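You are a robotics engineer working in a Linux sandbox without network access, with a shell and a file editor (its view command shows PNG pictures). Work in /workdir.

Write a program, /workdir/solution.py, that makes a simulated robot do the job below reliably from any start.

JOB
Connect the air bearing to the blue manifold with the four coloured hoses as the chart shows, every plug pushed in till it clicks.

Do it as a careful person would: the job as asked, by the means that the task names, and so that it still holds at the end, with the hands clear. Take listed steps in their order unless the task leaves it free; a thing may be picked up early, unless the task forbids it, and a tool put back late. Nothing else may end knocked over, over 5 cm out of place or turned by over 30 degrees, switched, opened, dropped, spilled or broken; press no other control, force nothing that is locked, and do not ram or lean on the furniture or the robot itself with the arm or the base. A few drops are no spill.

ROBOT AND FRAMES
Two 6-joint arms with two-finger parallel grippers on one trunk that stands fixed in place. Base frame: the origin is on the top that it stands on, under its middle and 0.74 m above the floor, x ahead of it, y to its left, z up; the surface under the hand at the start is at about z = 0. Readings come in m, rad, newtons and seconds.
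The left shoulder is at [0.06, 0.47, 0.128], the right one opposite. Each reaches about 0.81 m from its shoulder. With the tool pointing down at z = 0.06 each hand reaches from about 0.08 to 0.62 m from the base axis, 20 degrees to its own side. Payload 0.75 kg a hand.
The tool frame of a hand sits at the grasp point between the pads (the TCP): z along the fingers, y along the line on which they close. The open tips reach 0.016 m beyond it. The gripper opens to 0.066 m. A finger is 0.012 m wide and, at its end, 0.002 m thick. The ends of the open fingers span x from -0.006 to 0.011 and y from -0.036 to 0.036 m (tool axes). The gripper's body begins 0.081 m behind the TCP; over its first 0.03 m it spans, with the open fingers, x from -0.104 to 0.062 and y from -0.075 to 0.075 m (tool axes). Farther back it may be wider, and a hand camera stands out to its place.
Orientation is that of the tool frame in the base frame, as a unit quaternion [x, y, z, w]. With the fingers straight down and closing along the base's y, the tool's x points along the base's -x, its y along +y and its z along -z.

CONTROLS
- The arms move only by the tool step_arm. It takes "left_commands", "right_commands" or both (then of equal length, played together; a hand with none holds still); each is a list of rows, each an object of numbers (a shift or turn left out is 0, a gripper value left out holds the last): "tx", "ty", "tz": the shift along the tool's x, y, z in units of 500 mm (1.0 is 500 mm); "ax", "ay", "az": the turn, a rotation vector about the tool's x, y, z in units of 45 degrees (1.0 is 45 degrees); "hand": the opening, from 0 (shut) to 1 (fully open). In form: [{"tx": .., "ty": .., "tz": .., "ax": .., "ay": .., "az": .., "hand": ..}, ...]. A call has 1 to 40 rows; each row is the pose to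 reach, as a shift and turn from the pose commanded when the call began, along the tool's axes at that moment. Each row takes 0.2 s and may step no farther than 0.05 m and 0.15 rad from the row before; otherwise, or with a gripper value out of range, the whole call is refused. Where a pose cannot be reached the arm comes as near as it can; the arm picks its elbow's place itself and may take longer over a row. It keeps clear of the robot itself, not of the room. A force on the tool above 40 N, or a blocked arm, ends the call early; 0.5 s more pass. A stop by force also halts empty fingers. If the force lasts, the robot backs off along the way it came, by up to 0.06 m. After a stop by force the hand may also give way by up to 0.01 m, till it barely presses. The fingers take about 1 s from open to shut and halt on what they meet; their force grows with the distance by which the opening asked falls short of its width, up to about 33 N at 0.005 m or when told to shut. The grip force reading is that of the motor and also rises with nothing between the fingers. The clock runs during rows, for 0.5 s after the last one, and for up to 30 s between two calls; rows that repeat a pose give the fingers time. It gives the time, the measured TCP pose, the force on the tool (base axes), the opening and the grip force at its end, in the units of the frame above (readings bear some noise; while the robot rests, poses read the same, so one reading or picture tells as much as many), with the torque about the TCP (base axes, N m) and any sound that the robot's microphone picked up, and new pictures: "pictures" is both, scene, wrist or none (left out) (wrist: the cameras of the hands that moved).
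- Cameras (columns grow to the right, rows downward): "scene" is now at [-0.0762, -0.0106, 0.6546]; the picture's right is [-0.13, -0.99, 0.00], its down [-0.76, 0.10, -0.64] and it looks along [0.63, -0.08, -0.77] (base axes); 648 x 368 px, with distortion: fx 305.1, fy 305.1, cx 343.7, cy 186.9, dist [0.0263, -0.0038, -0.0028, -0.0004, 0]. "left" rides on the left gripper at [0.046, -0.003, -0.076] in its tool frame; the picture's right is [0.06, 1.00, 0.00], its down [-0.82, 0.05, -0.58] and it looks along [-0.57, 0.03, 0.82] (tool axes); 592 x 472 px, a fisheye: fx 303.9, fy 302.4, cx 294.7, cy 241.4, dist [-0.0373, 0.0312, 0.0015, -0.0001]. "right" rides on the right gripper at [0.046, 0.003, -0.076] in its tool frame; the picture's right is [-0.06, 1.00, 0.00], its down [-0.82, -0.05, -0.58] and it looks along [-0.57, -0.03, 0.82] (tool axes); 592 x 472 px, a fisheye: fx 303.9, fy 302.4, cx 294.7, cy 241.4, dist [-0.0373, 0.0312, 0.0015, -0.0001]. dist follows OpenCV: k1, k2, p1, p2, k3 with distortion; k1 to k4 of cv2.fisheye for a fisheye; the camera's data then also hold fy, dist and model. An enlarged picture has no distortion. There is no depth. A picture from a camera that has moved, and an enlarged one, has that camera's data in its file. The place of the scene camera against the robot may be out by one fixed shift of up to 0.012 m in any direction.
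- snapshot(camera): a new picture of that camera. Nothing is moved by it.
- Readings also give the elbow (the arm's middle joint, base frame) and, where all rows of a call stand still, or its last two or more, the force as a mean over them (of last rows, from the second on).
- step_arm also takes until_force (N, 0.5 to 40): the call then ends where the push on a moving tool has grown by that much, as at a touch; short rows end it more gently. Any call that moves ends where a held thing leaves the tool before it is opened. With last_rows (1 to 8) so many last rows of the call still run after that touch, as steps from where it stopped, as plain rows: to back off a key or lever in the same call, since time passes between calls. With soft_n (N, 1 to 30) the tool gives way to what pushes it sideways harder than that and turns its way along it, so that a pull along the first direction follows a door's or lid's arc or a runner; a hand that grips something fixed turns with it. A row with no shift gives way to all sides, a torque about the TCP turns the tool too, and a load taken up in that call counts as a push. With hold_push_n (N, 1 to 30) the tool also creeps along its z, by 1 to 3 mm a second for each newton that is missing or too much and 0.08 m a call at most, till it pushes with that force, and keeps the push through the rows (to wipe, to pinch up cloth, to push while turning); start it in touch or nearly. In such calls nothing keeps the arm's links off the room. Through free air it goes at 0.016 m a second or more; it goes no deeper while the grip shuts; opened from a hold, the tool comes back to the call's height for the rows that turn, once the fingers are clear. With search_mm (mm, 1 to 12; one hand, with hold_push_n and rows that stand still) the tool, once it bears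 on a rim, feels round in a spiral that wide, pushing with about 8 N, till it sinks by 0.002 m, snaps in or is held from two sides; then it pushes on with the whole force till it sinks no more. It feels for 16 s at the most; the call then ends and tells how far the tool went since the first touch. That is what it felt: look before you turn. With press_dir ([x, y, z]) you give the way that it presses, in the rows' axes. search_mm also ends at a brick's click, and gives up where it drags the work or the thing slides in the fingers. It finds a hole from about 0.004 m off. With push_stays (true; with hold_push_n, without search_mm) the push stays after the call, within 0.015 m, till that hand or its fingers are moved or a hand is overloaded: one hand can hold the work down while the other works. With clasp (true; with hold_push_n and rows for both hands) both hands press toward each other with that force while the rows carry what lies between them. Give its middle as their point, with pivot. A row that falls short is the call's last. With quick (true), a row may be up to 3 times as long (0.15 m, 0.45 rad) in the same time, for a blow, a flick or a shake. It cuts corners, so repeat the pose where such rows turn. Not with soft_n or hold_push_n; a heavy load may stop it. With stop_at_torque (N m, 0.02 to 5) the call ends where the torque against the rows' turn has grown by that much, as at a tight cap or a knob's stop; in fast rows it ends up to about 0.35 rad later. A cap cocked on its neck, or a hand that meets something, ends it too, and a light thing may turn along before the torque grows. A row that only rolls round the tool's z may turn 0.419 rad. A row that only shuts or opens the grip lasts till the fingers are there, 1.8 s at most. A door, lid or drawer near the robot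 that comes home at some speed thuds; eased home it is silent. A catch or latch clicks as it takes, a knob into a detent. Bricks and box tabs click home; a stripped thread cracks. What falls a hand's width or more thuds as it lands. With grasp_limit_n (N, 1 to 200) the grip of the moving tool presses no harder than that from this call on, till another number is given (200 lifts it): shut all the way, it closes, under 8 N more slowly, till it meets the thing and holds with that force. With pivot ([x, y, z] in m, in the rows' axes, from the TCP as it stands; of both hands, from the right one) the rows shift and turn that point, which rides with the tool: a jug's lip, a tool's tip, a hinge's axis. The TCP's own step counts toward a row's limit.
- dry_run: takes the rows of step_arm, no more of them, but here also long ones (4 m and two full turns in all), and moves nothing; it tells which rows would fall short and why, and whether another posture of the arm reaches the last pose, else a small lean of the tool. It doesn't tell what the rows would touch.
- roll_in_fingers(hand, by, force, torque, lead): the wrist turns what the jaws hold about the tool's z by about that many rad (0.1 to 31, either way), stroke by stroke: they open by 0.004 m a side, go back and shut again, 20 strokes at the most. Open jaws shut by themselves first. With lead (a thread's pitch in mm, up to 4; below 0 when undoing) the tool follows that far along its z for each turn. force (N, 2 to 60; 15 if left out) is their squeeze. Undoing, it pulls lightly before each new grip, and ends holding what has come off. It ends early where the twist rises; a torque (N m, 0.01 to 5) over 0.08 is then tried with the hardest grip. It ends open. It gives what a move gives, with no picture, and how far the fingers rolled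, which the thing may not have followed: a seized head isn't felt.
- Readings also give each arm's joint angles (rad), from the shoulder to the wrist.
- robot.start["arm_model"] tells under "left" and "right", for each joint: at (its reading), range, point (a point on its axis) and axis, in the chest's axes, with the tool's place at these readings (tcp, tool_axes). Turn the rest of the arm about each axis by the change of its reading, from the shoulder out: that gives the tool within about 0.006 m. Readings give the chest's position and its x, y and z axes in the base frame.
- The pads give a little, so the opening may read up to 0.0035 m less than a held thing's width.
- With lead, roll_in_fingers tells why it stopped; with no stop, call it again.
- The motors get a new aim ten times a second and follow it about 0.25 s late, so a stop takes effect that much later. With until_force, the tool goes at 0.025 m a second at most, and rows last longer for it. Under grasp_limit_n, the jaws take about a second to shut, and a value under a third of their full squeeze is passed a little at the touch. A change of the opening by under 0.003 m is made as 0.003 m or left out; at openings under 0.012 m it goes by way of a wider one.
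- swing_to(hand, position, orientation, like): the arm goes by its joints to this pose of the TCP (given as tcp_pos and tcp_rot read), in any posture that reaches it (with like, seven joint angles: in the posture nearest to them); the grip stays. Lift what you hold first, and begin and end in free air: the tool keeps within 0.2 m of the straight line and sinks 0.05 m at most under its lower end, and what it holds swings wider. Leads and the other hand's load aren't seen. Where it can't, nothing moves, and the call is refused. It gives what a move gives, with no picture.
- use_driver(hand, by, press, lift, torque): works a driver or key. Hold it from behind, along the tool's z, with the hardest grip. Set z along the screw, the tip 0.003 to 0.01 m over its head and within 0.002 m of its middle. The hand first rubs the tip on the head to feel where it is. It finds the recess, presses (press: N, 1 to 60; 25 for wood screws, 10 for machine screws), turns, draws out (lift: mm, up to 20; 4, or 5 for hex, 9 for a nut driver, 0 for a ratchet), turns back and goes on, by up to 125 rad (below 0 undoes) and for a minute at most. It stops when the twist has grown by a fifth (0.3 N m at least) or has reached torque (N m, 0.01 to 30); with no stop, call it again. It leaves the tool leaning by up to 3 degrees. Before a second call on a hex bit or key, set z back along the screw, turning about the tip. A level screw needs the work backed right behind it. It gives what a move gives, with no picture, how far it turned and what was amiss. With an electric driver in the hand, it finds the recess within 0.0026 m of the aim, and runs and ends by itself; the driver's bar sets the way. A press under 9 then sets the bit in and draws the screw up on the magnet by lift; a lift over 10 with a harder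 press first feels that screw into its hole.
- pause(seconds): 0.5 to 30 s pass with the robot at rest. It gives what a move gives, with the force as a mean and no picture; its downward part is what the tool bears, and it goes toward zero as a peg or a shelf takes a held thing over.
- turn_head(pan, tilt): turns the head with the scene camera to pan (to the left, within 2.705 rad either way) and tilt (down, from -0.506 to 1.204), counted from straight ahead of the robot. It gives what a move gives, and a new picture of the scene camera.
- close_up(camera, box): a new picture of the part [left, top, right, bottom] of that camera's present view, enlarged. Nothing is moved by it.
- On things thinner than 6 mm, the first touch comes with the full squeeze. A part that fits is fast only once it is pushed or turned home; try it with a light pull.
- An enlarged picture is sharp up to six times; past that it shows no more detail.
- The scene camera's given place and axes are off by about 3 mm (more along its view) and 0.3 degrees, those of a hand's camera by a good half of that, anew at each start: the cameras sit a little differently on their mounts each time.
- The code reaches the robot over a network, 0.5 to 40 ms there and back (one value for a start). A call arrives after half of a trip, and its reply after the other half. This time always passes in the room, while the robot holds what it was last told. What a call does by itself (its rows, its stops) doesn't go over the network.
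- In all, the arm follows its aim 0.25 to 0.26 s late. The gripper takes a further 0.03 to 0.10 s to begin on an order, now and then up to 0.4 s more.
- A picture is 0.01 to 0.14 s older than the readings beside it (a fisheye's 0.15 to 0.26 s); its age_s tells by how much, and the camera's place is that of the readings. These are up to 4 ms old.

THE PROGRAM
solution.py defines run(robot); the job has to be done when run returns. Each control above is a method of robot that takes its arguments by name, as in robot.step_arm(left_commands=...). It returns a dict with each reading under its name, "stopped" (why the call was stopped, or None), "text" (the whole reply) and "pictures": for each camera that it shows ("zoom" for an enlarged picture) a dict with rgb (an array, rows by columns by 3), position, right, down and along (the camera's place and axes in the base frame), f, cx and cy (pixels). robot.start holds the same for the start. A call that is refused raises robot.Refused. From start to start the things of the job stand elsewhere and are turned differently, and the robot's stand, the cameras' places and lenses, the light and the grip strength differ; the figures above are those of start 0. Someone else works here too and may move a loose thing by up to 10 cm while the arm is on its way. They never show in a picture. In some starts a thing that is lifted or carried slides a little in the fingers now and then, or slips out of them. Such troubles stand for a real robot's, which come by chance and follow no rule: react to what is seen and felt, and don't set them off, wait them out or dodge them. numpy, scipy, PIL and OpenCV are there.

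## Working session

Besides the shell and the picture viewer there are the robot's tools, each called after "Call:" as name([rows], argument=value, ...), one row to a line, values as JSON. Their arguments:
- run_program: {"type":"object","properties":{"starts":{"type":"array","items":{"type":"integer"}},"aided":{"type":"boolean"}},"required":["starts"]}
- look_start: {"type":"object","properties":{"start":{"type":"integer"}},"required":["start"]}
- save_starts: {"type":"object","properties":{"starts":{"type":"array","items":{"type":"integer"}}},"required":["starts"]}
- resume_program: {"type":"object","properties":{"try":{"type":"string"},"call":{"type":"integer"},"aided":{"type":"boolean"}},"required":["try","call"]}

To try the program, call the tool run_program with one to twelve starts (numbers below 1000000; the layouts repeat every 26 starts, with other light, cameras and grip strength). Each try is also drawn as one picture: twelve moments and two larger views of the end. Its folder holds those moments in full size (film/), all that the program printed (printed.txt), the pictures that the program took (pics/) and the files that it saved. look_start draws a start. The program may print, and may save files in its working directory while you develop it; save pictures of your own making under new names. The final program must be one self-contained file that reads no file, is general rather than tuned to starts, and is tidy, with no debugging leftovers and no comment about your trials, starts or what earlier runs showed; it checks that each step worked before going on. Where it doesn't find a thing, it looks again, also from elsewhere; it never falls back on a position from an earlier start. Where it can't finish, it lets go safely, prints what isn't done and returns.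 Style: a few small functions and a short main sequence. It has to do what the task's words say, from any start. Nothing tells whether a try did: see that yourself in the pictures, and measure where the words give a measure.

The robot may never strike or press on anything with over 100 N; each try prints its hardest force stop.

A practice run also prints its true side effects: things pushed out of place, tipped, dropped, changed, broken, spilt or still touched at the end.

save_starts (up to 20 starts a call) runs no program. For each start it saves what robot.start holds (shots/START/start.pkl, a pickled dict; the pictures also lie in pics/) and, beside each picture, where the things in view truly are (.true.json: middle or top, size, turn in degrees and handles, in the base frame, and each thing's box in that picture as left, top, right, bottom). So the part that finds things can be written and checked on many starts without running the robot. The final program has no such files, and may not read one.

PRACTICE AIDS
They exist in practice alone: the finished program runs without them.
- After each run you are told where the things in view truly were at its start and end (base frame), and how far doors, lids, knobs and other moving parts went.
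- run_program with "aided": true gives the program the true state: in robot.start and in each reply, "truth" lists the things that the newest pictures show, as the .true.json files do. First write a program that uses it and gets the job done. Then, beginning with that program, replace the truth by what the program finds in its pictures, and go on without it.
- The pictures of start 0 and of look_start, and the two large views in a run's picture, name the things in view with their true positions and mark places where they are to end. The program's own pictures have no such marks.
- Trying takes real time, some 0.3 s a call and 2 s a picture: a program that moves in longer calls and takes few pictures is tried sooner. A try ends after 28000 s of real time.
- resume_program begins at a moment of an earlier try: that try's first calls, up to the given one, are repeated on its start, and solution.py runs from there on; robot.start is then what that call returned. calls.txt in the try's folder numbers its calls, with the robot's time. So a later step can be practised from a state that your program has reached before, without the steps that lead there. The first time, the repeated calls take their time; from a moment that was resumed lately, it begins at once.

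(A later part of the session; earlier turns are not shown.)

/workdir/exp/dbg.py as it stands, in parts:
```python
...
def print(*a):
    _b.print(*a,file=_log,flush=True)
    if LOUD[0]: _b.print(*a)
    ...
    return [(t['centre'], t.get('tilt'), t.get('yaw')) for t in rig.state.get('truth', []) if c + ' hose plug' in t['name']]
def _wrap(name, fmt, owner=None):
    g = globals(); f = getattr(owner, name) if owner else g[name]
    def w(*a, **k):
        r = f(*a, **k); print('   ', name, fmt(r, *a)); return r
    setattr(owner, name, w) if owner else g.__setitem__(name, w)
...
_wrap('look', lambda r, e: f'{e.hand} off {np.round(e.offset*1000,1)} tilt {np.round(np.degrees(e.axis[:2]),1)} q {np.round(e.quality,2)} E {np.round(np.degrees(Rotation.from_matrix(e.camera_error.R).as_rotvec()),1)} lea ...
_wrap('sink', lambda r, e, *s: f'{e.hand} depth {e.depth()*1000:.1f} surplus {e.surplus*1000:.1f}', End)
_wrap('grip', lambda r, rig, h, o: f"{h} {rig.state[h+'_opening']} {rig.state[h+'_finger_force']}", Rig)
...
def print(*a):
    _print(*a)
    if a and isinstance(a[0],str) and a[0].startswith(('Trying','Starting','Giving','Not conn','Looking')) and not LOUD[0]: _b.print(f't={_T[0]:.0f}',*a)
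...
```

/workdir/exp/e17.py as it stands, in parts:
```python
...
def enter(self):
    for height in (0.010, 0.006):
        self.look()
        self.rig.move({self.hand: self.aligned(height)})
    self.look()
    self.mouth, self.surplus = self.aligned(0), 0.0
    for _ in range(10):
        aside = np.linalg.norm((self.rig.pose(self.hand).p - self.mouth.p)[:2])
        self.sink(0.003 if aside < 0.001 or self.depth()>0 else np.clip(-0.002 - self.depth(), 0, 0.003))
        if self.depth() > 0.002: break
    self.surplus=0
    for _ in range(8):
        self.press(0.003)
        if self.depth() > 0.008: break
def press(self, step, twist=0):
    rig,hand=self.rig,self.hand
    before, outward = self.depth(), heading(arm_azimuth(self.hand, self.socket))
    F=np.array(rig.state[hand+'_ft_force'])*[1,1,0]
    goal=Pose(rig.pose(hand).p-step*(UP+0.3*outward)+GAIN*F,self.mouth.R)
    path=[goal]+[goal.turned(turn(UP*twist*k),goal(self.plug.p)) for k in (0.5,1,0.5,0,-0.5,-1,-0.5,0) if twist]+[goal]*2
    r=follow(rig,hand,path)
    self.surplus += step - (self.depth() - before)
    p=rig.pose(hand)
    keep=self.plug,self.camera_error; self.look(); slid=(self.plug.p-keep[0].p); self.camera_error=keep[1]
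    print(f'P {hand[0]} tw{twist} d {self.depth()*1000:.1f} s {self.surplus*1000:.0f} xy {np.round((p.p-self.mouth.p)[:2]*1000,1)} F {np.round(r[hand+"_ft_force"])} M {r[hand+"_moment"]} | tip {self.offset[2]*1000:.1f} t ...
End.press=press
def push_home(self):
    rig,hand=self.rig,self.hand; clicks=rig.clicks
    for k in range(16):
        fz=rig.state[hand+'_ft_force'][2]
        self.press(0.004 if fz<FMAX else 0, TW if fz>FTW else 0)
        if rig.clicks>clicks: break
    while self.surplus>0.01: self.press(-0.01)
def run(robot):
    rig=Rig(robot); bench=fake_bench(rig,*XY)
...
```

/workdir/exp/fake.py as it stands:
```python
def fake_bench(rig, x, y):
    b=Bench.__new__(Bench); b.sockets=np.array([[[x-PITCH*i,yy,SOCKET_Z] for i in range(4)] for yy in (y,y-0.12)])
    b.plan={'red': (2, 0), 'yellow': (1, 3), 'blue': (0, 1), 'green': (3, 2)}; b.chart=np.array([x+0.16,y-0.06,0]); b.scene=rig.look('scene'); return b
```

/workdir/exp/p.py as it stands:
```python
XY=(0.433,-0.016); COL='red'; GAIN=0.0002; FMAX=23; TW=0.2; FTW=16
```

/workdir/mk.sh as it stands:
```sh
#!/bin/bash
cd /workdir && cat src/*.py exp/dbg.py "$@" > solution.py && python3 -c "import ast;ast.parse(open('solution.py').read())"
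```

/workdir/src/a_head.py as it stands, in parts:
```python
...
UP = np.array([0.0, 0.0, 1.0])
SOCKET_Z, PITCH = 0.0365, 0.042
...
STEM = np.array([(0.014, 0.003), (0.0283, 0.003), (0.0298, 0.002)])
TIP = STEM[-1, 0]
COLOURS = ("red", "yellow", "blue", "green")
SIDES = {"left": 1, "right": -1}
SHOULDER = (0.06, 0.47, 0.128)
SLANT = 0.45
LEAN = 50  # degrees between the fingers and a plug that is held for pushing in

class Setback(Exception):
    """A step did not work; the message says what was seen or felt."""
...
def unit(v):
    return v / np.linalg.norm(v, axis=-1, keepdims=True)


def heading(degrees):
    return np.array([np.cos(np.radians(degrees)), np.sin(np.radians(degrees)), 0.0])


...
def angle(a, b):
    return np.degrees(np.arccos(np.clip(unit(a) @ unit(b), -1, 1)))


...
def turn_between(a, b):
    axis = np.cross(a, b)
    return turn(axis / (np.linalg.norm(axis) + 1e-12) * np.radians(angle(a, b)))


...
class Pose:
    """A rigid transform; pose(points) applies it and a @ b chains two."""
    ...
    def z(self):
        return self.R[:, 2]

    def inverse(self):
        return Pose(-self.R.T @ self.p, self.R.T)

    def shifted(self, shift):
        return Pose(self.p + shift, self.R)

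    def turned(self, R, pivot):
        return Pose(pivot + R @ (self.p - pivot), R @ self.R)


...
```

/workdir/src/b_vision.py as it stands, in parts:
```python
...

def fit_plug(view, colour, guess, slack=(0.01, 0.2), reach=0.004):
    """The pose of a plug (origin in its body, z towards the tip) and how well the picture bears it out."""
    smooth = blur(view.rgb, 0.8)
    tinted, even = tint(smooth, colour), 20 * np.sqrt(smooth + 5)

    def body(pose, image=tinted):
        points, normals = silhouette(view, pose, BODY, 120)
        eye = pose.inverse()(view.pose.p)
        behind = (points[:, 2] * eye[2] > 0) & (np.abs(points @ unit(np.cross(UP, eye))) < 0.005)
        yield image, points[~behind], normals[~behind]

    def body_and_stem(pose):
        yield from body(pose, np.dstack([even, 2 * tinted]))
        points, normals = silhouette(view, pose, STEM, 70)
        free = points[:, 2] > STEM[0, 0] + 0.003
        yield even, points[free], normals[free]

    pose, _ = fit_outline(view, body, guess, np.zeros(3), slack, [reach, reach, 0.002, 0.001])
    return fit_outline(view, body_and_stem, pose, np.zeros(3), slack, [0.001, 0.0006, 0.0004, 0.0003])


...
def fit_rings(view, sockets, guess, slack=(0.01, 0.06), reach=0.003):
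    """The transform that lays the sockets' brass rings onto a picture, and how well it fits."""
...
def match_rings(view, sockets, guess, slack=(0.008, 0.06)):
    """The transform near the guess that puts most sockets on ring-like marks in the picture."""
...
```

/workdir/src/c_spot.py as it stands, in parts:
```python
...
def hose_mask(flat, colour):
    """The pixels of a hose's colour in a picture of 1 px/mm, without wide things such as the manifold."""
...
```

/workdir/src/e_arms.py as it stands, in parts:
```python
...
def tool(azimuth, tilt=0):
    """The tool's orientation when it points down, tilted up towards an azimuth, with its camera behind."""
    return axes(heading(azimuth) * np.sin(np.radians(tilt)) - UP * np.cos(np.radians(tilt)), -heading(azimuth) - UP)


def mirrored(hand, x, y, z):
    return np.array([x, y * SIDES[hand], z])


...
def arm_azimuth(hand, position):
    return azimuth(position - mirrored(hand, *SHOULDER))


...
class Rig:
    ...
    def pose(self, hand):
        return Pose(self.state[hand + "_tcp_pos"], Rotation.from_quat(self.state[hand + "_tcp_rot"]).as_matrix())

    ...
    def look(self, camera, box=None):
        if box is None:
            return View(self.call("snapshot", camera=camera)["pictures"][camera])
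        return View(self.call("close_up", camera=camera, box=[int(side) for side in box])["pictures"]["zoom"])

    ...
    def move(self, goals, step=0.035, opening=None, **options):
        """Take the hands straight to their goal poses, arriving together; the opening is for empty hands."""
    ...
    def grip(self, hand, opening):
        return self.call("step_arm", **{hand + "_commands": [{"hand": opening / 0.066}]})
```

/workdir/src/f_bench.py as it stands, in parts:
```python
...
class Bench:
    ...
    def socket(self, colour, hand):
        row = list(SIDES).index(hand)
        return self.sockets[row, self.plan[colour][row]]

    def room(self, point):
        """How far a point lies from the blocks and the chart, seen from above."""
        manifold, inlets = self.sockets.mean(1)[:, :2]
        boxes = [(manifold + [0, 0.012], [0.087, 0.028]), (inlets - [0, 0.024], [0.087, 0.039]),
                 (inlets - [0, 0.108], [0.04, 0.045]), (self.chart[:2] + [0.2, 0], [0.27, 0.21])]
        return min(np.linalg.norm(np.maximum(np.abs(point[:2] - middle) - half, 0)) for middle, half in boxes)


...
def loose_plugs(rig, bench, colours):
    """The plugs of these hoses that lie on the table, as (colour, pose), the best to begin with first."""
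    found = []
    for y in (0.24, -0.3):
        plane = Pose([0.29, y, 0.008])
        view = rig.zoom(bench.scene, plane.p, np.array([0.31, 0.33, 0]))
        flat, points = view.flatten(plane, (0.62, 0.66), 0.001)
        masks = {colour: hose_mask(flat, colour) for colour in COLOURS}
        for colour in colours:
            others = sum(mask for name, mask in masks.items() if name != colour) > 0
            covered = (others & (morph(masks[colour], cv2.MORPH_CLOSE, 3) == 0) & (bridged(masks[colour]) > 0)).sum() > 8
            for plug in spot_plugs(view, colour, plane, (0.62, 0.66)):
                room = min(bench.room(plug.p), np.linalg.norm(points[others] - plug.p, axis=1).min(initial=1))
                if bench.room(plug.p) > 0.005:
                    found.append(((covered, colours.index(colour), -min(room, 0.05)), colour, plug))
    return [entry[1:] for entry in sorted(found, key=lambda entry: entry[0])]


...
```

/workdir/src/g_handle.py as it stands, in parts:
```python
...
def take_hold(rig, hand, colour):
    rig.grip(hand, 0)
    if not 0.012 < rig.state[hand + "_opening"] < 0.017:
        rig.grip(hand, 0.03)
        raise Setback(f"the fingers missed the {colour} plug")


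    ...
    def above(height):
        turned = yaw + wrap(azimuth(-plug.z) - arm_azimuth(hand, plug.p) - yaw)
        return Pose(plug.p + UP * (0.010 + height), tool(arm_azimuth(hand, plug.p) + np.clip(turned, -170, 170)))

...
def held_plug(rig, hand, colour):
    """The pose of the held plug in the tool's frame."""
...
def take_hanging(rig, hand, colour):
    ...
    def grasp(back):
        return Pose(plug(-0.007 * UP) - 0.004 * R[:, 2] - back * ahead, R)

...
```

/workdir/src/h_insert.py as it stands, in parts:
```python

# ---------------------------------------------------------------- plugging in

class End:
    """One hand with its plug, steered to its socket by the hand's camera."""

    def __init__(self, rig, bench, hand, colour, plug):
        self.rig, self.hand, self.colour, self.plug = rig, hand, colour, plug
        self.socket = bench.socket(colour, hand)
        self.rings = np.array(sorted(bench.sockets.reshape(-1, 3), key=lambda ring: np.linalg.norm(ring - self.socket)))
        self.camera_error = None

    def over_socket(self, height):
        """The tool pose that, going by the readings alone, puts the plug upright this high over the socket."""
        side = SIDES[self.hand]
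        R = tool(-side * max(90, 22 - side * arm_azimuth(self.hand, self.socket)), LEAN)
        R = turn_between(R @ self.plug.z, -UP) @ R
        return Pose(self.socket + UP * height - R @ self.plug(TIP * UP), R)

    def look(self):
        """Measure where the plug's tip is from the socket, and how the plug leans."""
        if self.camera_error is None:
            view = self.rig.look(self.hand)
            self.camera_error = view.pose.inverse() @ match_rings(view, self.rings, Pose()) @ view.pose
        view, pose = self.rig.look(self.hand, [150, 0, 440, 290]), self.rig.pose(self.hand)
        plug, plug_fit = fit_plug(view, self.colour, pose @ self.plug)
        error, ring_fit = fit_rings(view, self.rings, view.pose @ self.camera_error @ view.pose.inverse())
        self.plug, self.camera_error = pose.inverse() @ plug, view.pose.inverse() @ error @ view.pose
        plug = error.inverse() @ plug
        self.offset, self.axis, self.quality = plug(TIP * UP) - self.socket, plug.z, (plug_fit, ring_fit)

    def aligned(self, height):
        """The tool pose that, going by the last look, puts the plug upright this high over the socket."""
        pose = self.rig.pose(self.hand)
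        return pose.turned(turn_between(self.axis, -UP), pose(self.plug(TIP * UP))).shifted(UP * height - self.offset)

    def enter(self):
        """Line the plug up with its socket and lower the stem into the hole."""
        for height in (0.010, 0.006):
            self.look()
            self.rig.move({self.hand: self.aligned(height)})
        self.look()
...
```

Call:
resume_program(try="024_start2", call=62)

```text
start 2: the program ran to its end; ended at 143 s after 95 calls; force stops 0; side effects: ab red a is still touched; ab red b is still touched; picture: runs/026_start2/film.png
truly, at the start (base frame, m): blue test hose middle [0.482, 0.216, 0.004]; blue hose plug middle [0.439, 0.129, 0.008], turned 160.0 degrees; blue hose plug middle [0.503, 0.121, 0.008], turned 172.0 degrees; yellow test hose middle [0.29, -0.441, 0.004]; yellow hose plug middle [0.221, -0.373, 0.008], turned -157.0 degrees; yellow hose plug middle [0.279, -0.345, 0.008], turned 31.0 degrees; red test hose middle [0.25, 0.221, 0.004]; red hose plug middle [0.234, 0.126, 0.008], turned 10.0 degrees; red hose plug middle [0.297, 0.136, 0.008], turned -172.0 degrees; green test hose middle [0.376, -0.436, 0.004]; green hose plug middle [0.352, -0.342, 0.008], turned 171.0 degrees; green hose plug middle [0.416, -0.347, 0.008], turned 168.0 degrees; hose chart middle [0.64, -0.221, 0.133], turned -89.0 degrees
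truly, at the end (base frame, m): blue test hose middle [0.482, 0.216, 0.004]; blue hose plug middle [0.439, 0.129, 0.008], turned 160.0 degrees; yellow test hose middle [0.29, -0.441, 0.004]; yellow hose plug middle [0.221, -0.373, 0.008], turned -157.0 degrees; yellow hose plug middle [0.279, -0.345, 0.008], turned 31.0 degrees; red test hose middle [0.381, -0.081, 0.132]; red hose plug middle [0.433, -0.135, 0.046], turned 33.0 degrees; red hose plug middle [0.35, -0.015, 0.048], turned 33.0 degrees; green test hose middle [0.376, -0.436, 0.004]; green hose plug middle [0.352, -0.342, 0.008], turned 171.0 degrees; green hose plug middle [0.416, -0.347, 0.008], turned 168.0 degrees; hose chart middle [0.64, -0.221, 0.133], turned -89.0 degrees
```

```bash
cd /workdir && d=$(ls -dt runs/* | head -1); grep "^P" $d/log.txt | sed 's/  */ /g; s/\[ /[/g; s/\. / /g'
```

```text
P l tw0 d 3.7 s 1 xy [0.7 -0.3] F [2 0 5.] M [0.13, 0.13, -0.29] | tip -3.6 tilt [-0.4 -1.2] above 11.9 
P l tw0 d 5.3 s 3 xy [0.7 -0.1] F [3 -3 6.] M [0.07, 0.12, -0.3] | tip -4.6 tilt [-1.1 -1.3] above 11.5 
P l tw0 d 5.8 s 5 xy [1 -0.2] F [-0 1 8.] M [0.09, -0.06, 0.04] | tip -5.1 tilt [-1.4 1.2] above 10.9 
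P l tw0 d 9.6 s 4 xy [1.1 0.6] F [-6 3 4.] M [-0.17, -0.24, 0.32] | tip -9.2 tilt [-2 -1.7] above 11.9 
P r tw0 d 3.6 s 2 xy [0.8 -1.4] F [2 -1 7.] M [-0.09, 0.12, 0.29] | tip -3.7 tilt [0.2 -3.2] above 5.3 
P r tw0 d 5.2 s 4 xy [0.9 -1.5] F [-1 -2 8.] M [-0.32, -0.16, -0.15] | tip -5.3 tilt [0.3 -2.1] above 5.4 
P r tw0 d 8.7 s 3 xy [0.8 -1.4] F [3 2 6.] M [0.06, 0.06, 0.21] | tip -8.7 tilt [0.6 -1.8] above 5.1 
P l tw0 d 9.7 s 8 xy [1.1 0.5] F [3 -2 9.] M [0.18, 0.11, -0.26] | tip -9.3 tilt [-1.9 -1.7] above 11.8 
P l tw0 d 10.4 s 12 xy [2.2 -0.2] F [6 -6 13.] M [0.15, 0.09, -0.27] | tip -9.4 tilt [-3.2 -1.8] above 11.5 
P l tw0 d 10.5 s 16 xy [2 -0.6] F [-6 5 13.] M [-0.09, -0.07, 0.39] | tip -9.4 tilt [-3.1 -0.8] above 11.7 
P l tw0 d 10.6 s 19 xy [1.8 -0.5] F [0 -1 14.] M [-0.16, 0.02, 0.1] | tip -9.6 tilt [-2.8 0.5] above 11.2 
P l tw0 d 10.8 s 23 xy [1.8 -0.5] F [-2 1 16.] M [-0.16, -0.13, 0.34] | tip -9.7 tilt [-2.9 -0.8] above 11.3 
P l tw0 d 10.9 s 27 xy [1.9 -0.3] F [-5 3 16.] M [-0.26, -0.24, 0.37] | tip -9.8 tilt [-3.2 -2.3] above 11.6 
P l tw0.2 d 13.0 s 29 xy [1.6 -0.3] F [8 -10 20.] M [0.1, -0.1, -0.24] | tip -10.7 tilt [-3 -2.4] above 10.6 
P l tw0.2 d 16.3 s 30 xy [1.4 -1.8] F [8 -10 21.] M [0.15, -0.07, -0.26] | tip -11.6 tilt [-2.6 -0.7] above 8.9 
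P l tw0.2 d 19.7 s 30 xy [1 -3.8] F [7 -11 20.] M [0.12, -0.15, -0.29] | tip -11.9 tilt [-3 0.] above 7.4 
P l tw0.2 d 21.0 s 33 xy [0.9 -5.4] F [5 -6 25.] M [0.18, -0.27, -0.3] | tip -12.1 tilt [-3.2 1 ] above 7.3 
P l tw0.2 d 22.2 s 32 xy [0.7 -5.8] F [4 -5 22.] M [-0.04, -0.15, -0.14] | tip -12.1 tilt [-3.5 0.7] above 6.7 
P l tw0.2 d 23.4 s 35 xy [0.9 -6.3] F [4 -4 26.] M [0.24, -0.31, -0.34] | tip -12.2 tilt [-3.2 1.8] above 6.0 
P l tw0.2 d 25.1 s 33 xy [0.1 -7.2] F [4 -4 24.] M [0.15, -0.28, -0.3] | tip -12.9 tilt [-2.6 2.5] above 5.6 
P l tw0.2 d 26.5 s 32 xy [0.2 -7.7] F [5 -3 24.] M [0.21, -0.34, -0.33] | tip -13.5 tilt [-2.2 2 ] above 5.3 
P l tw0.2 d 26.9 s 31 xy [0.1 -8.1] F [2 -1 25.] M [0.11, -0.35, -0.38] | tip -13.7 tilt [-2.4 2.4] above 5.6 
P l tw0.2 d 27.0 s 31 xy [0.1 -8.7] F [2 -3 24.] M [0.13, -0.21, -0.4] | tip -13.8 tilt [-1.9 2.1] above 6.5 
P l tw0 d 26.9 s 21 xy [-0.1 -9 ] F [-10 10 17.] M [-0.56, -0.56, 0.24] | tip -13.7 tilt [-2.1 2.8] above 6.5 
P l tw0 d 26.8 s 11 xy [-0.1 -9 ] F [-2 -1 7.] M [-0.64, -0.4, 0.08] | tip -13.6 tilt [-2.1 2.5] above 6.7 
P l tw0 d 26.6 s 1 xy [-0.1 -9 ] F [-6 1 2.] M [-0.67, -0.64, 0.31] | tip -13.5 tilt [-2 2.6] above 6.5 
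P r tw0 d 10.0 s 7 xy [0.7 -1.9] F [-5 -1 9.] M [-0.06, -0.25, -0.32] | tip -10.0 tilt [1 -1.1] above 5.2 
P r tw0 d 10.3 s 11 xy [0.6 -2 ] F [4 1 12.] M [-0.24, -0.17, 0.0] | tip -10.3 tilt [1.6 0.9] above 5.4 
P r tw0 d 10.9 s 14 xy [0.9 -2 ] F [-2 1 12.] M [-0.32, -0.4, -0.22] | tip -10.8 tilt [1.3 -1.8] above 5.2 
P r tw0 d 11.9 s 17 xy [1.3 -2.1] F [2 3 15.] M [-0.16, -0.3, -0.13] | tip -11.7 tilt [1 1.2] above 5.0 
P r tw0 d 12.1 s 21 xy [1.3 -2 ] F [-5 -1 17.] M [-0.04, -0.19, -0.3] | tip -11.9 tilt [1 1.8] above 5.2 
P r tw0.2 d 16.6 s 21 xy [1.1 -1.9] F [-1 4 14.] M [0.0, -0.37, -0.47] | tip -15.3 tilt [1 -4.9] above 6.5 SNAP 
P r tw0 d 16.4 s 11 xy [0.6 -1.5] F [-0 3 7.] M [0.04, -0.38, -0.37] | tip -15.6 tilt [1.1 -7.7] above 6.3 
P r tw0 d 16.4 s 1 xy [0.6 -1.5] F [5 4 1.] M [-0.07, -0.34, -0.2] | tip -15.4 tilt [1.1 -7.6] above 6.5 
```

```bash
cd /workdir && python3 - <<'E'
s=open('exp/e17.py').read()
s=s.replace("""    goal=Pose(rig.pose(hand).p-step*(UP+0.3*outward)+GAIN*F,self.mouth.R)
""","""    goal=rig.pose(hand).turned(turn_between(unit(self.axis*[TG,TG,1]),-UP),rig.pose(hand)(self.plug(TIP*UP))-UP*ARM).shifted(-step*(UP+0.3*outward)+GAIN*F)
""")
s=s.replace("    self.surplus=0\n    for _ in range(8):","    self.surplus=0; self.look()\n    for _ in range(8):")
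s=s.replace("    while self.surplus>0.01: self.press(-0.01)\n","    self.axis=-UP; self.press(-self.surplus)\n")
s=s.replace("above {self.plug.p[0]/self.plug.z[0]*1000:.1f}","above {self.plug.p[0]/self.plug.z[0]*1000:.1f} roll {np.degrees(self.plug.z[1]):.1f} lean {angle(self.plug.z,UP):.0f}")
open('exp/e17.py','w').write(s)
E
echo "XY=(0.433,-0.016); COL='red'; GAIN=0.0001; FMAX=25; TW=0; FTW=16; TG=0.7; ARM=0.03" > exp/p.py; ./mk.sh exp/fake.py exp/p.py exp/e17.py; cat > pl.sh <<'E'
d=$(ls -dt /workdir/runs/* | head -1); grep "^P" $d/log.txt | sed 's/  */ /g; s/\[ /[/g; s/\. / /g; s/ M \[[^]]*\]//'
E
```

```text
(no output)
```

Call:
resume_program(try="024_start2", call=62)

```text
start 2: the program ran to its end; ended at 106 s after 65 calls; force stops 0; side effects: ab red a is still touched; ab red b is still touched; picture: runs/027_start2/film.png
truly, at the start (base frame, m): blue test hose middle [0.482, 0.216, 0.004]; blue hose plug middle [0.439, 0.129, 0.008], turned 160.0 degrees; blue hose plug middle [0.503, 0.121, 0.008], turned 172.0 degrees; yellow test hose middle [0.29, -0.441, 0.004]; yellow hose plug middle [0.221, -0.373, 0.008], turned -157.0 degrees; yellow hose plug middle [0.279, -0.345, 0.008], turned 31.0 degrees; red test hose middle [0.25, 0.221, 0.004]; red hose plug middle [0.234, 0.126, 0.008], turned 10.0 degrees; red hose plug middle [0.297, 0.136, 0.008], turned -172.0 degrees; green test hose middle [0.376, -0.436, 0.004]; green hose plug middle [0.352, -0.342, 0.008], turned 171.0 degrees; green hose plug middle [0.416, -0.347, 0.008], turned 168.0 degrees; hose chart middle [0.64, -0.221, 0.133], turned -89.0 degrees
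truly, at the end (base frame, m): blue test hose middle [0.482, 0.216, 0.004]; blue hose plug middle [0.439, 0.129, 0.008], turned 160.0 degrees; yellow test hose middle [0.29, -0.441, 0.004]; yellow hose plug middle [0.221, -0.373, 0.008], turned -157.0 degrees; yellow hose plug middle [0.279, -0.345, 0.008], turned 31.0 degrees; red test hose middle [0.38, -0.08, 0.13]; red hose plug middle [0.433, -0.135, 0.046], turned 35.0 degrees; red hose plug middle [0.349, -0.014, 0.046], turned 36.0 degrees; green test hose middle [0.376, -0.436, 0.004]; green hose plug middle [0.352, -0.342, 0.008], turned 171.0 degrees; green hose plug middle [0.416, -0.347, 0.008], turned 168.0 degrees; hose chart middle [0.64, -0.221, 0.133], turned -89.0 degrees
```

```bash
cd /workdir && bash pl.sh
```

```text
P l tw0 d 4.6 s 2 xy [0.3 -0.3] F [-2 3 6.] | tip -5.6 tilt [-0.7 -2.8] above 12.1 roll 7.3 lean 44 
P l tw0 d 7.5 s 2 xy [-0.6 -0.6] F [-2 2 6.] | tip -8.3 tilt [-0.4 -1.9] above 12.1 roll 6.9 lean 42 
P l tw0 d 8.5 s 4 xy [-1 -1.2] F [-3 3 8.] | tip -9.4 tilt [-0.2 -2.1] above 12.1 roll 6.7 lean 41 
P r tw0 d 4.6 s 3 xy [2.2 -3.5] F [3 3 8.] | tip -5.6 tilt [0.4 -2 ] above 4.5 roll 3.5 lean 56 
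P r tw0 d 7.9 s 2 xy [3.3 -5.8] F [6 4 7.] | tip -8.1 tilt [2 3.3] above 4.7 roll 2.8 lean 54 
P r tw0 d 9.2 s 4 xy [3.2 -3.9] F [-4 -0 9.] | tip -10.5 tilt [-0.5 -0.9] above 4.6 roll 2.4 lean 54 
P l tw0 d 10.0 s 6 xy [-1.3 -2.7] F [-6 6 9.] | tip -10.7 tilt [-0.5 0.1] above 11.6 roll 6.2 lean 42 
P l tw0 d 10.5 s 10 xy [-1.1 -3.2] F [6 -4 13.] | tip -11.3 tilt [-0.8 0.7] above 11.9 roll 5.5 lean 43 
P l tw0 d 11.0 s 13 xy [-1 -2.8] F [8 -7 13.] | tip -11.6 tilt [-0.5 1.2] above 11.5 roll 4.9 lean 44 
P l tw0 d 11.6 s 17 xy [-0.8 -2.2] F [6 -4 17.] | tip -12.0 tilt [-0.3 -0.2] above 11.5 roll 4.5 lean 44 
P l tw0 d 12.0 s 20 xy [-0.4 -2.7] F [6 -4 18.] | tip -12.1 tilt [-1 -0.3] above 11.8 roll 3.8 lean 45 
P l tw0 d 16.4 s 20 xy [-0.7 -2.4] F [5 -4 18.] | tip -15.1 tilt [0.7 11.9] above 12.2 roll 4.2 lean 56 SNAP 
P l tw0 d 16.1 s 0 xy [-1.5 -2.2] F [-3 0 2.] | tip -14.9 tilt [2 13.5] above 11.2 roll 5.3 lean 57 
P r tw0 d 9.9 s 8 xy [3.4 -4.7] F [1 3 13.] | tip -11.0 tilt [0 0.7] above 4.6 roll 2.4 lean 54 
P r tw0 d 9.9 s 12 xy [3.4 -4.7] F [1 1 15.] | tip -11.0 tilt [-0.3 1.4] above 4.7 roll 2.5 lean 53 
P r tw0 d 14.7 s 11 xy [3.1 -4.4] F [4 3 11.] | tip -12.9 tilt [2.4 1.9] above 4.7 roll 2.2 lean 54 SNAP 
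P r tw0 d 15.2 s -1 xy [2.8 -3.6] F [2 2 6.] | tip -15.3 tilt [1.2 -5.5] above 5.9 roll 1.8 lean 59 
```

```bash
cd /workdir && python3 - <<'E'
p='src/h_insert.py'
open(p,'w').write('''

# ---------------------------------------------------------------- plugging in

class End:
    """One hand with its plug, steered to its socket by the hand's camera."""

    def __init__(self, rig, bench, hand, colour, plug):
        self.rig, self.hand, self.colour, self.plug = rig, hand, colour, plug
        self.socket = bench.socket(colour, hand)
        self.rings = np.array(sorted(bench.sockets.reshape(-1, 3), key=lambda ring: np.linalg.norm(ring - self.socket)))
        self.camera_error = None
        self.offset, self.axis = 0.02 * UP, -UP
        self.lead = 0.0

    def over_socket(self, height):
        """The tool pose that, going by the readings alone, puts the plug upright this high over the socket."""
        side = SIDES[self.hand]
        R = tool(-side * max(90, 22 - side * arm_azimuth(self.hand, self.socket)), LEAN)
        R = turn_between(R @ self.plug.z, -UP) @ R
        return Pose(self.socket + UP * height - R @ self.plug(TIP * UP), R)

    def look(self):
        """Measure where the plug's tip is from the socket, and how the plug leans."""
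        if self.camera_error is None:
            view = self.rig.look(self.hand)
            self.camera_error = view.pose.inverse() @ match_rings(view, self.rings, Pose()) @ view.pose
        view, pose = self.rig.look(self.hand, [150, 0, 440, 290]), self.rig.pose(self.hand)
        error, ring_fit = fit_rings(view, self.rings, view.pose @ self.camera_error @ view.pose.inverse())
        sunk = -(error.inverse() @ pose @ self.plug)(TIP * UP)[2] + SOCKET_Z
        plug, plug_fit = fit_plug(view, self.colour, pose @ self.plug, hidden=sunk + 0.001)
        self.plug, self.camera_error = pose.inverse() @ plug, view.pose.inverse() @ error @ view.pose
        plug = error.inverse() @ plug
        self.offset, self.axis, self.quality = plug(TIP * UP) - self.socket, plug.z, (plug_fit, ring_fit)

    def aligned(self, height):
        """The tool pose that, going by the last look, puts the plug upright this high over the socket."""
        pose = self.rig.pose(self.hand)
        return pose.turned(turn_between(self.axis, -UP), pose(self.plug(TIP * UP))).shifted(UP * height - self.offset)

    def aim(self):
        """Line the plug up with its socket and lower its tip into the mouth."""
        for height in (0.010, 0.006):
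            self.look()
            self.rig.move({self.hand: self.aligned(height)})
        self.look()
        mouth = self.aligned(0)
        for _ in range(10):
            off = self.rig.pose(self.hand).p - mouth.p
            if off[2] < -0.002:
                break
            ready = np.linalg.norm(off[:2]) < 0.001 or off[2] < 0
            self.rig.move({self.hand: mouth.shifted(UP * max(off[2] - 0.003, -1 if ready else 0.002))}, step=0.003)
        self.look()

    def press(self, step, steer=0.7):
        """Push the plug a little deeper while leaning it back upright, as a cocked stem jams.

        The soft arm pushes straight down only when it is also led towards its shoulder; the lead is
        the part of the way that the arm takes up.
        """
        pose, outward = self.rig.pose(self.hand), heading(arm_azimuth(self.hand, self.socket))
        goal = pose.turned(turn_between(self.axis * [steer, steer, 1], -UP), pose(self.plug((TIP + 0.03) * UP)))
        self.rig.move({self.hand: goal.shifted(self.force() * [1e-4, 1e-4, 0] - step * (UP + 0.3 * outward))}, step=0.004)
        self.lead += step + (self.rig.pose(self.hand).p - pose.p)[2]

    def force(self):
        return np.array(self.rig.state[self.hand + "_ft_force"])

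    def enter(self):
        """Set the stem into the socket as far as it goes with a light push."""
        self.aim()
        for _ in range(9):
            if self.offset[2] < -0.008:
                return
            if np.linalg.norm(self.offset[:2]) > 0.004 or self.force()[2] > 18:
                break
            self.press(0.003)
            self.look()
        raise Setback(f"the {self.colour} plug does not enter its socket")

    def push_home(self):
        """Push ever harder till the plug clicks, then take the load off; tells whether it clicked."""
        clicks = self.rig.clicks
        for _ in range(16):
            self.look()
            if self.rig.clicks == clicks:
                self.press(0.004 if self.force()[2] < 27 else 0)
            if self.rig.clicks > clicks:
                break
        self.press(-self.lead, steer=0)
        return self.rig.clicks > clicks

    def regrip(self):
        """Take a new grip on the plug where it stands in its socket."""
        pose = self.rig.pose(self.hand)
        self.rig.grip(self.hand, 0.02)
        self.rig.move({self.hand: pose.shifted(pose(self.plug(-0.005 * UP)) - pose(0.004 * UP))}, step=0.004)
        take_hold(self.rig, self.hand, self.colour)
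        self.plug, self.lead = held_plug(self.rig, self.hand, self.colour), 0.0

    def seat(self):
        for _ in range(3):
            if self.push_home():
                return
            self.regrip()
        raise Setback(f"the {self.colour} plug does not click")


def plug_in(rig, bench, colour, plugs):
    """Set both plugs into their sockets, then push them home one by one and let go."""
    ends = [End(rig, bench, hand, colour, plugs[hand]) for hand in SIDES]
    for height in (0.21, 0.06, 0.02):
        rig.move({end.hand: end.over_socket(height) for end in ends}, step=0.025)
    for end in ends:
        end.enter()
    for end in ends:
        end.seat()
    for hand in SIDES:
        rig.grip(hand, 0.026)
    rig.move({hand: rig.pose(hand) @ Pose(-0.05 * UP) for hand in SIDES}, step=0.015)
    rig.move({hand: rig.pose(hand).shifted(mirrored(hand, 0, 0.08, 0.1)) for hand in SIDES})
''')
p='src/b_vision.py'; s=open(p).read()
s=s.replace("slack=(0.01, 0.2), reach=0.004):","slack=(0.01, 0.2), reach=0.004, hidden=0):")
s=s.replace("free = points[:, 2] > STEM[0, 0] + 0.003","free = (points[:, 2] > STEM[0, 0] + 0.003) & (points[:, 2] < TIP - hidden + 1e-6)")
open(p,'w').write(s)
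p='src/g_handle.py'; s=open(p).read()
s=s.replace("plug(-0.007 * UP)","plug(-0.004 * UP)")
open(p,'w').write(s)
p='src/a_head.py'; s=open(p).read()
s=s.replace("SLANT = 0.45\n","")
open(p,'w').write(s)
p='exp/dbg.py'; s=open(p).read()
s='\n'.join(l for l in s.split('\n') if not l.startswith("_wrap('sink'"))
s+='''
_wrap('press', lambda r, e, st, **k: f'{e.hand} step {st*1000:.0f} lead {e.lead*1000:.0f} F {e.force()}', End)
_wrap('regrip', lambda r, e: e.hand, End)
'''
s=s.replace("def _wrap(name, fmt, owner=None):","def _wrap(name, fmt, owner=None, kw=False):").replace("print('   ', name, fmt(r, *a))","print('   ', name, fmt(r, *a))")
open(p,'w').write(s)
E
cat > plog.py <<'E'
import sys,re,glob,os
def folder(a): return a if a.startswith('runs/') else 'runs/'+a
def nums(s): return [float(x) for x in re.findall(r'-?\d+\.?\d*(?:e-?\d+)?',s)]
def show(d,only=None):
    L=open(folder(d)+'/log.txt').read().split('\n'); out=[]; cur=None; col=None; t=''
    for l in L:
        m=re.match(r't=(\S+)',l)
        if m: t=m[1]; continue
        if l.startswith('====='): col=l.split()[1]; cur=None; out.append(f'\n{l} t={t}') if not only or col in only else 0; continue
        if only and col not in only: continue
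        w=l.split()
        if not w or w[0] in ('fit_plug','grip','loose_plugs','survey'): continue
        if w[0]=='look':
            n=nums(l)
            if cur!=w[1]: out.append(f'\n {w[1][0]} t={t} E({n[7]:.0f},{n[8]:.0f},{n[9]:.0f}):'); cur=w[1]
            out.append(f' ({n[0]:.0f},{n[1]:.0f},{n[2]:.0f}|{n[3]:.0f},{n[4]:.0f}|{n[5]*10:.0f},{n[6]*10:.0f})'); continue
        if w[0]=='press': n=nums(l); out.append(f' F{n[4]:.0f}'); continue
        if w[0]=='held_plug':
            n=nums(l); 
            if cur!='h': out.append('\n held:'); cur='h'
            out.append(f' {w[1][0]}[L{n[6]:.0f} a{n[7]:.0f} r{n[4]*57:.0f} z{n[2]:.0f}{"" if w[-1]=="True" else " NO"}]'); continue
        if 'snap' in l and 'stopped' not in l: out.append(' SNAP'); continue
        cur=None; out.append(f'\nt={t} '+re.sub(r'\s+',' ',l)[:170])
    print(''.join(out))
show(sys.argv[1],sys.argv[2:])
E
grep loose_plugs runs/024_start4/log.txt; ./mk.sh
```

```text
    loose_plugs [('red', [0.212, 0.238], -120), ('red', [0.156, 0.27], -120), ('yellow', [0.248, -0.124], 126), ('yellow', [0.196, -0.162], 126), ('blue', [0.428, 0.236], -84), ('blue', [0.492, 0.242], -84), ('green', [0.476, -0.202], 120), ('green', [0.422, -0.236], 120)]
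    loose_plugs [('blue', [0.428, 0.236], -84), ('blue', [0.492, 0.244], -84), ('green', [0.476, -0.202], 120), ('green', [0.422, -0.236], 120), ('yellow', [0.248, -0.124], 126), ('yellow', [0.196, -0.162], 126)]
    loose_plugs [('blue', [0.17, -0.24], 150), ('blue', [0.198, -0.25], -108), ('green', [0.476, -0.202], 120), ('green', [0.422, -0.236], 120), ('yellow', [0.196, -0.162], 126), ('yellow', [0.248, -0.124], 126)]
    loose_plugs [('green', [0.476, -0.202], 120), ('green', [0.422, -0.236], 120), ('yellow', [0.248, -0.124], 126), ('yellow', [0.212, -0.148], 114)]
```

View /workdir/runs/024_start4/film.png

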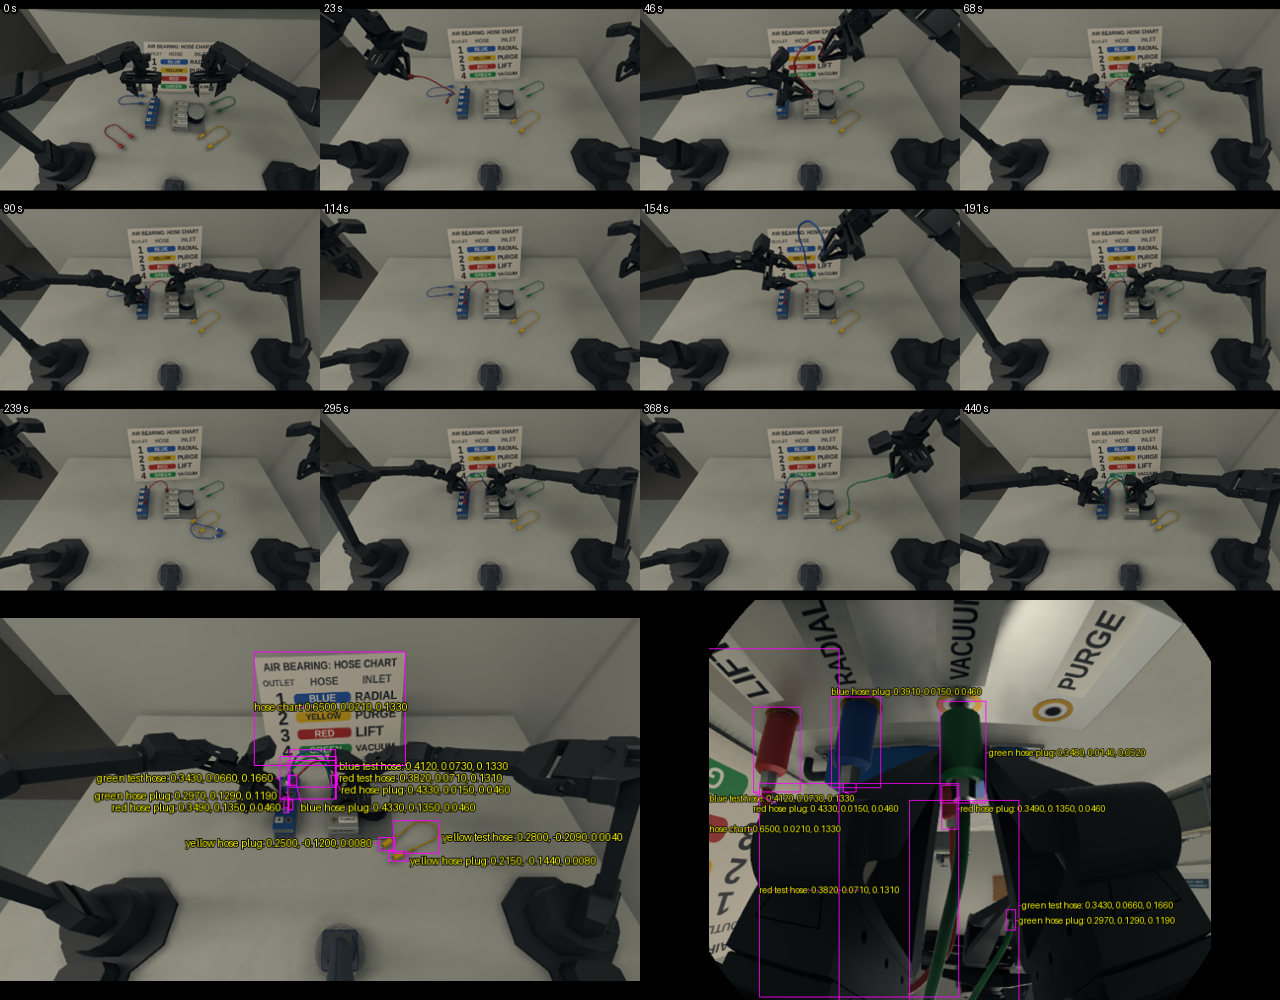

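```bash
cd /workdir && python3 - <<'E'
p='src/f_bench.py'; s=open(p).read()
s=s.replace('''    def room(self, point):
        """How far a point lies from the blocks and the chart, seen from above."""''','''    def room(self, points):
        """How far points lie from the blocks and the chart, seen from above."""''')
s=s.replace("return min(np.linalg.norm(np.maximum(np.abs(point[:2] - middle) - half, 0)) for middle, half in boxes)",
"return np.min([np.linalg.norm(np.maximum(np.abs(points[..., :2] - middle) - half, 0), axis=-1) for middle, half in boxes], axis=0)")
s=s.replace("masks = {colour: hose_mask(flat, colour) for colour in COLOURS}","masks = {colour: hose_mask(flat, colour) & (bench.room(points) > 0.01) for colour in colours}")
s=s.replace("others = sum(mask for name, mask in masks.items() if name != colour) > 0","others = sum(masks.values()) > masks[colour]")
open(p,'w').write(s)
E
./mk.sh
```

```text
(no output)
```

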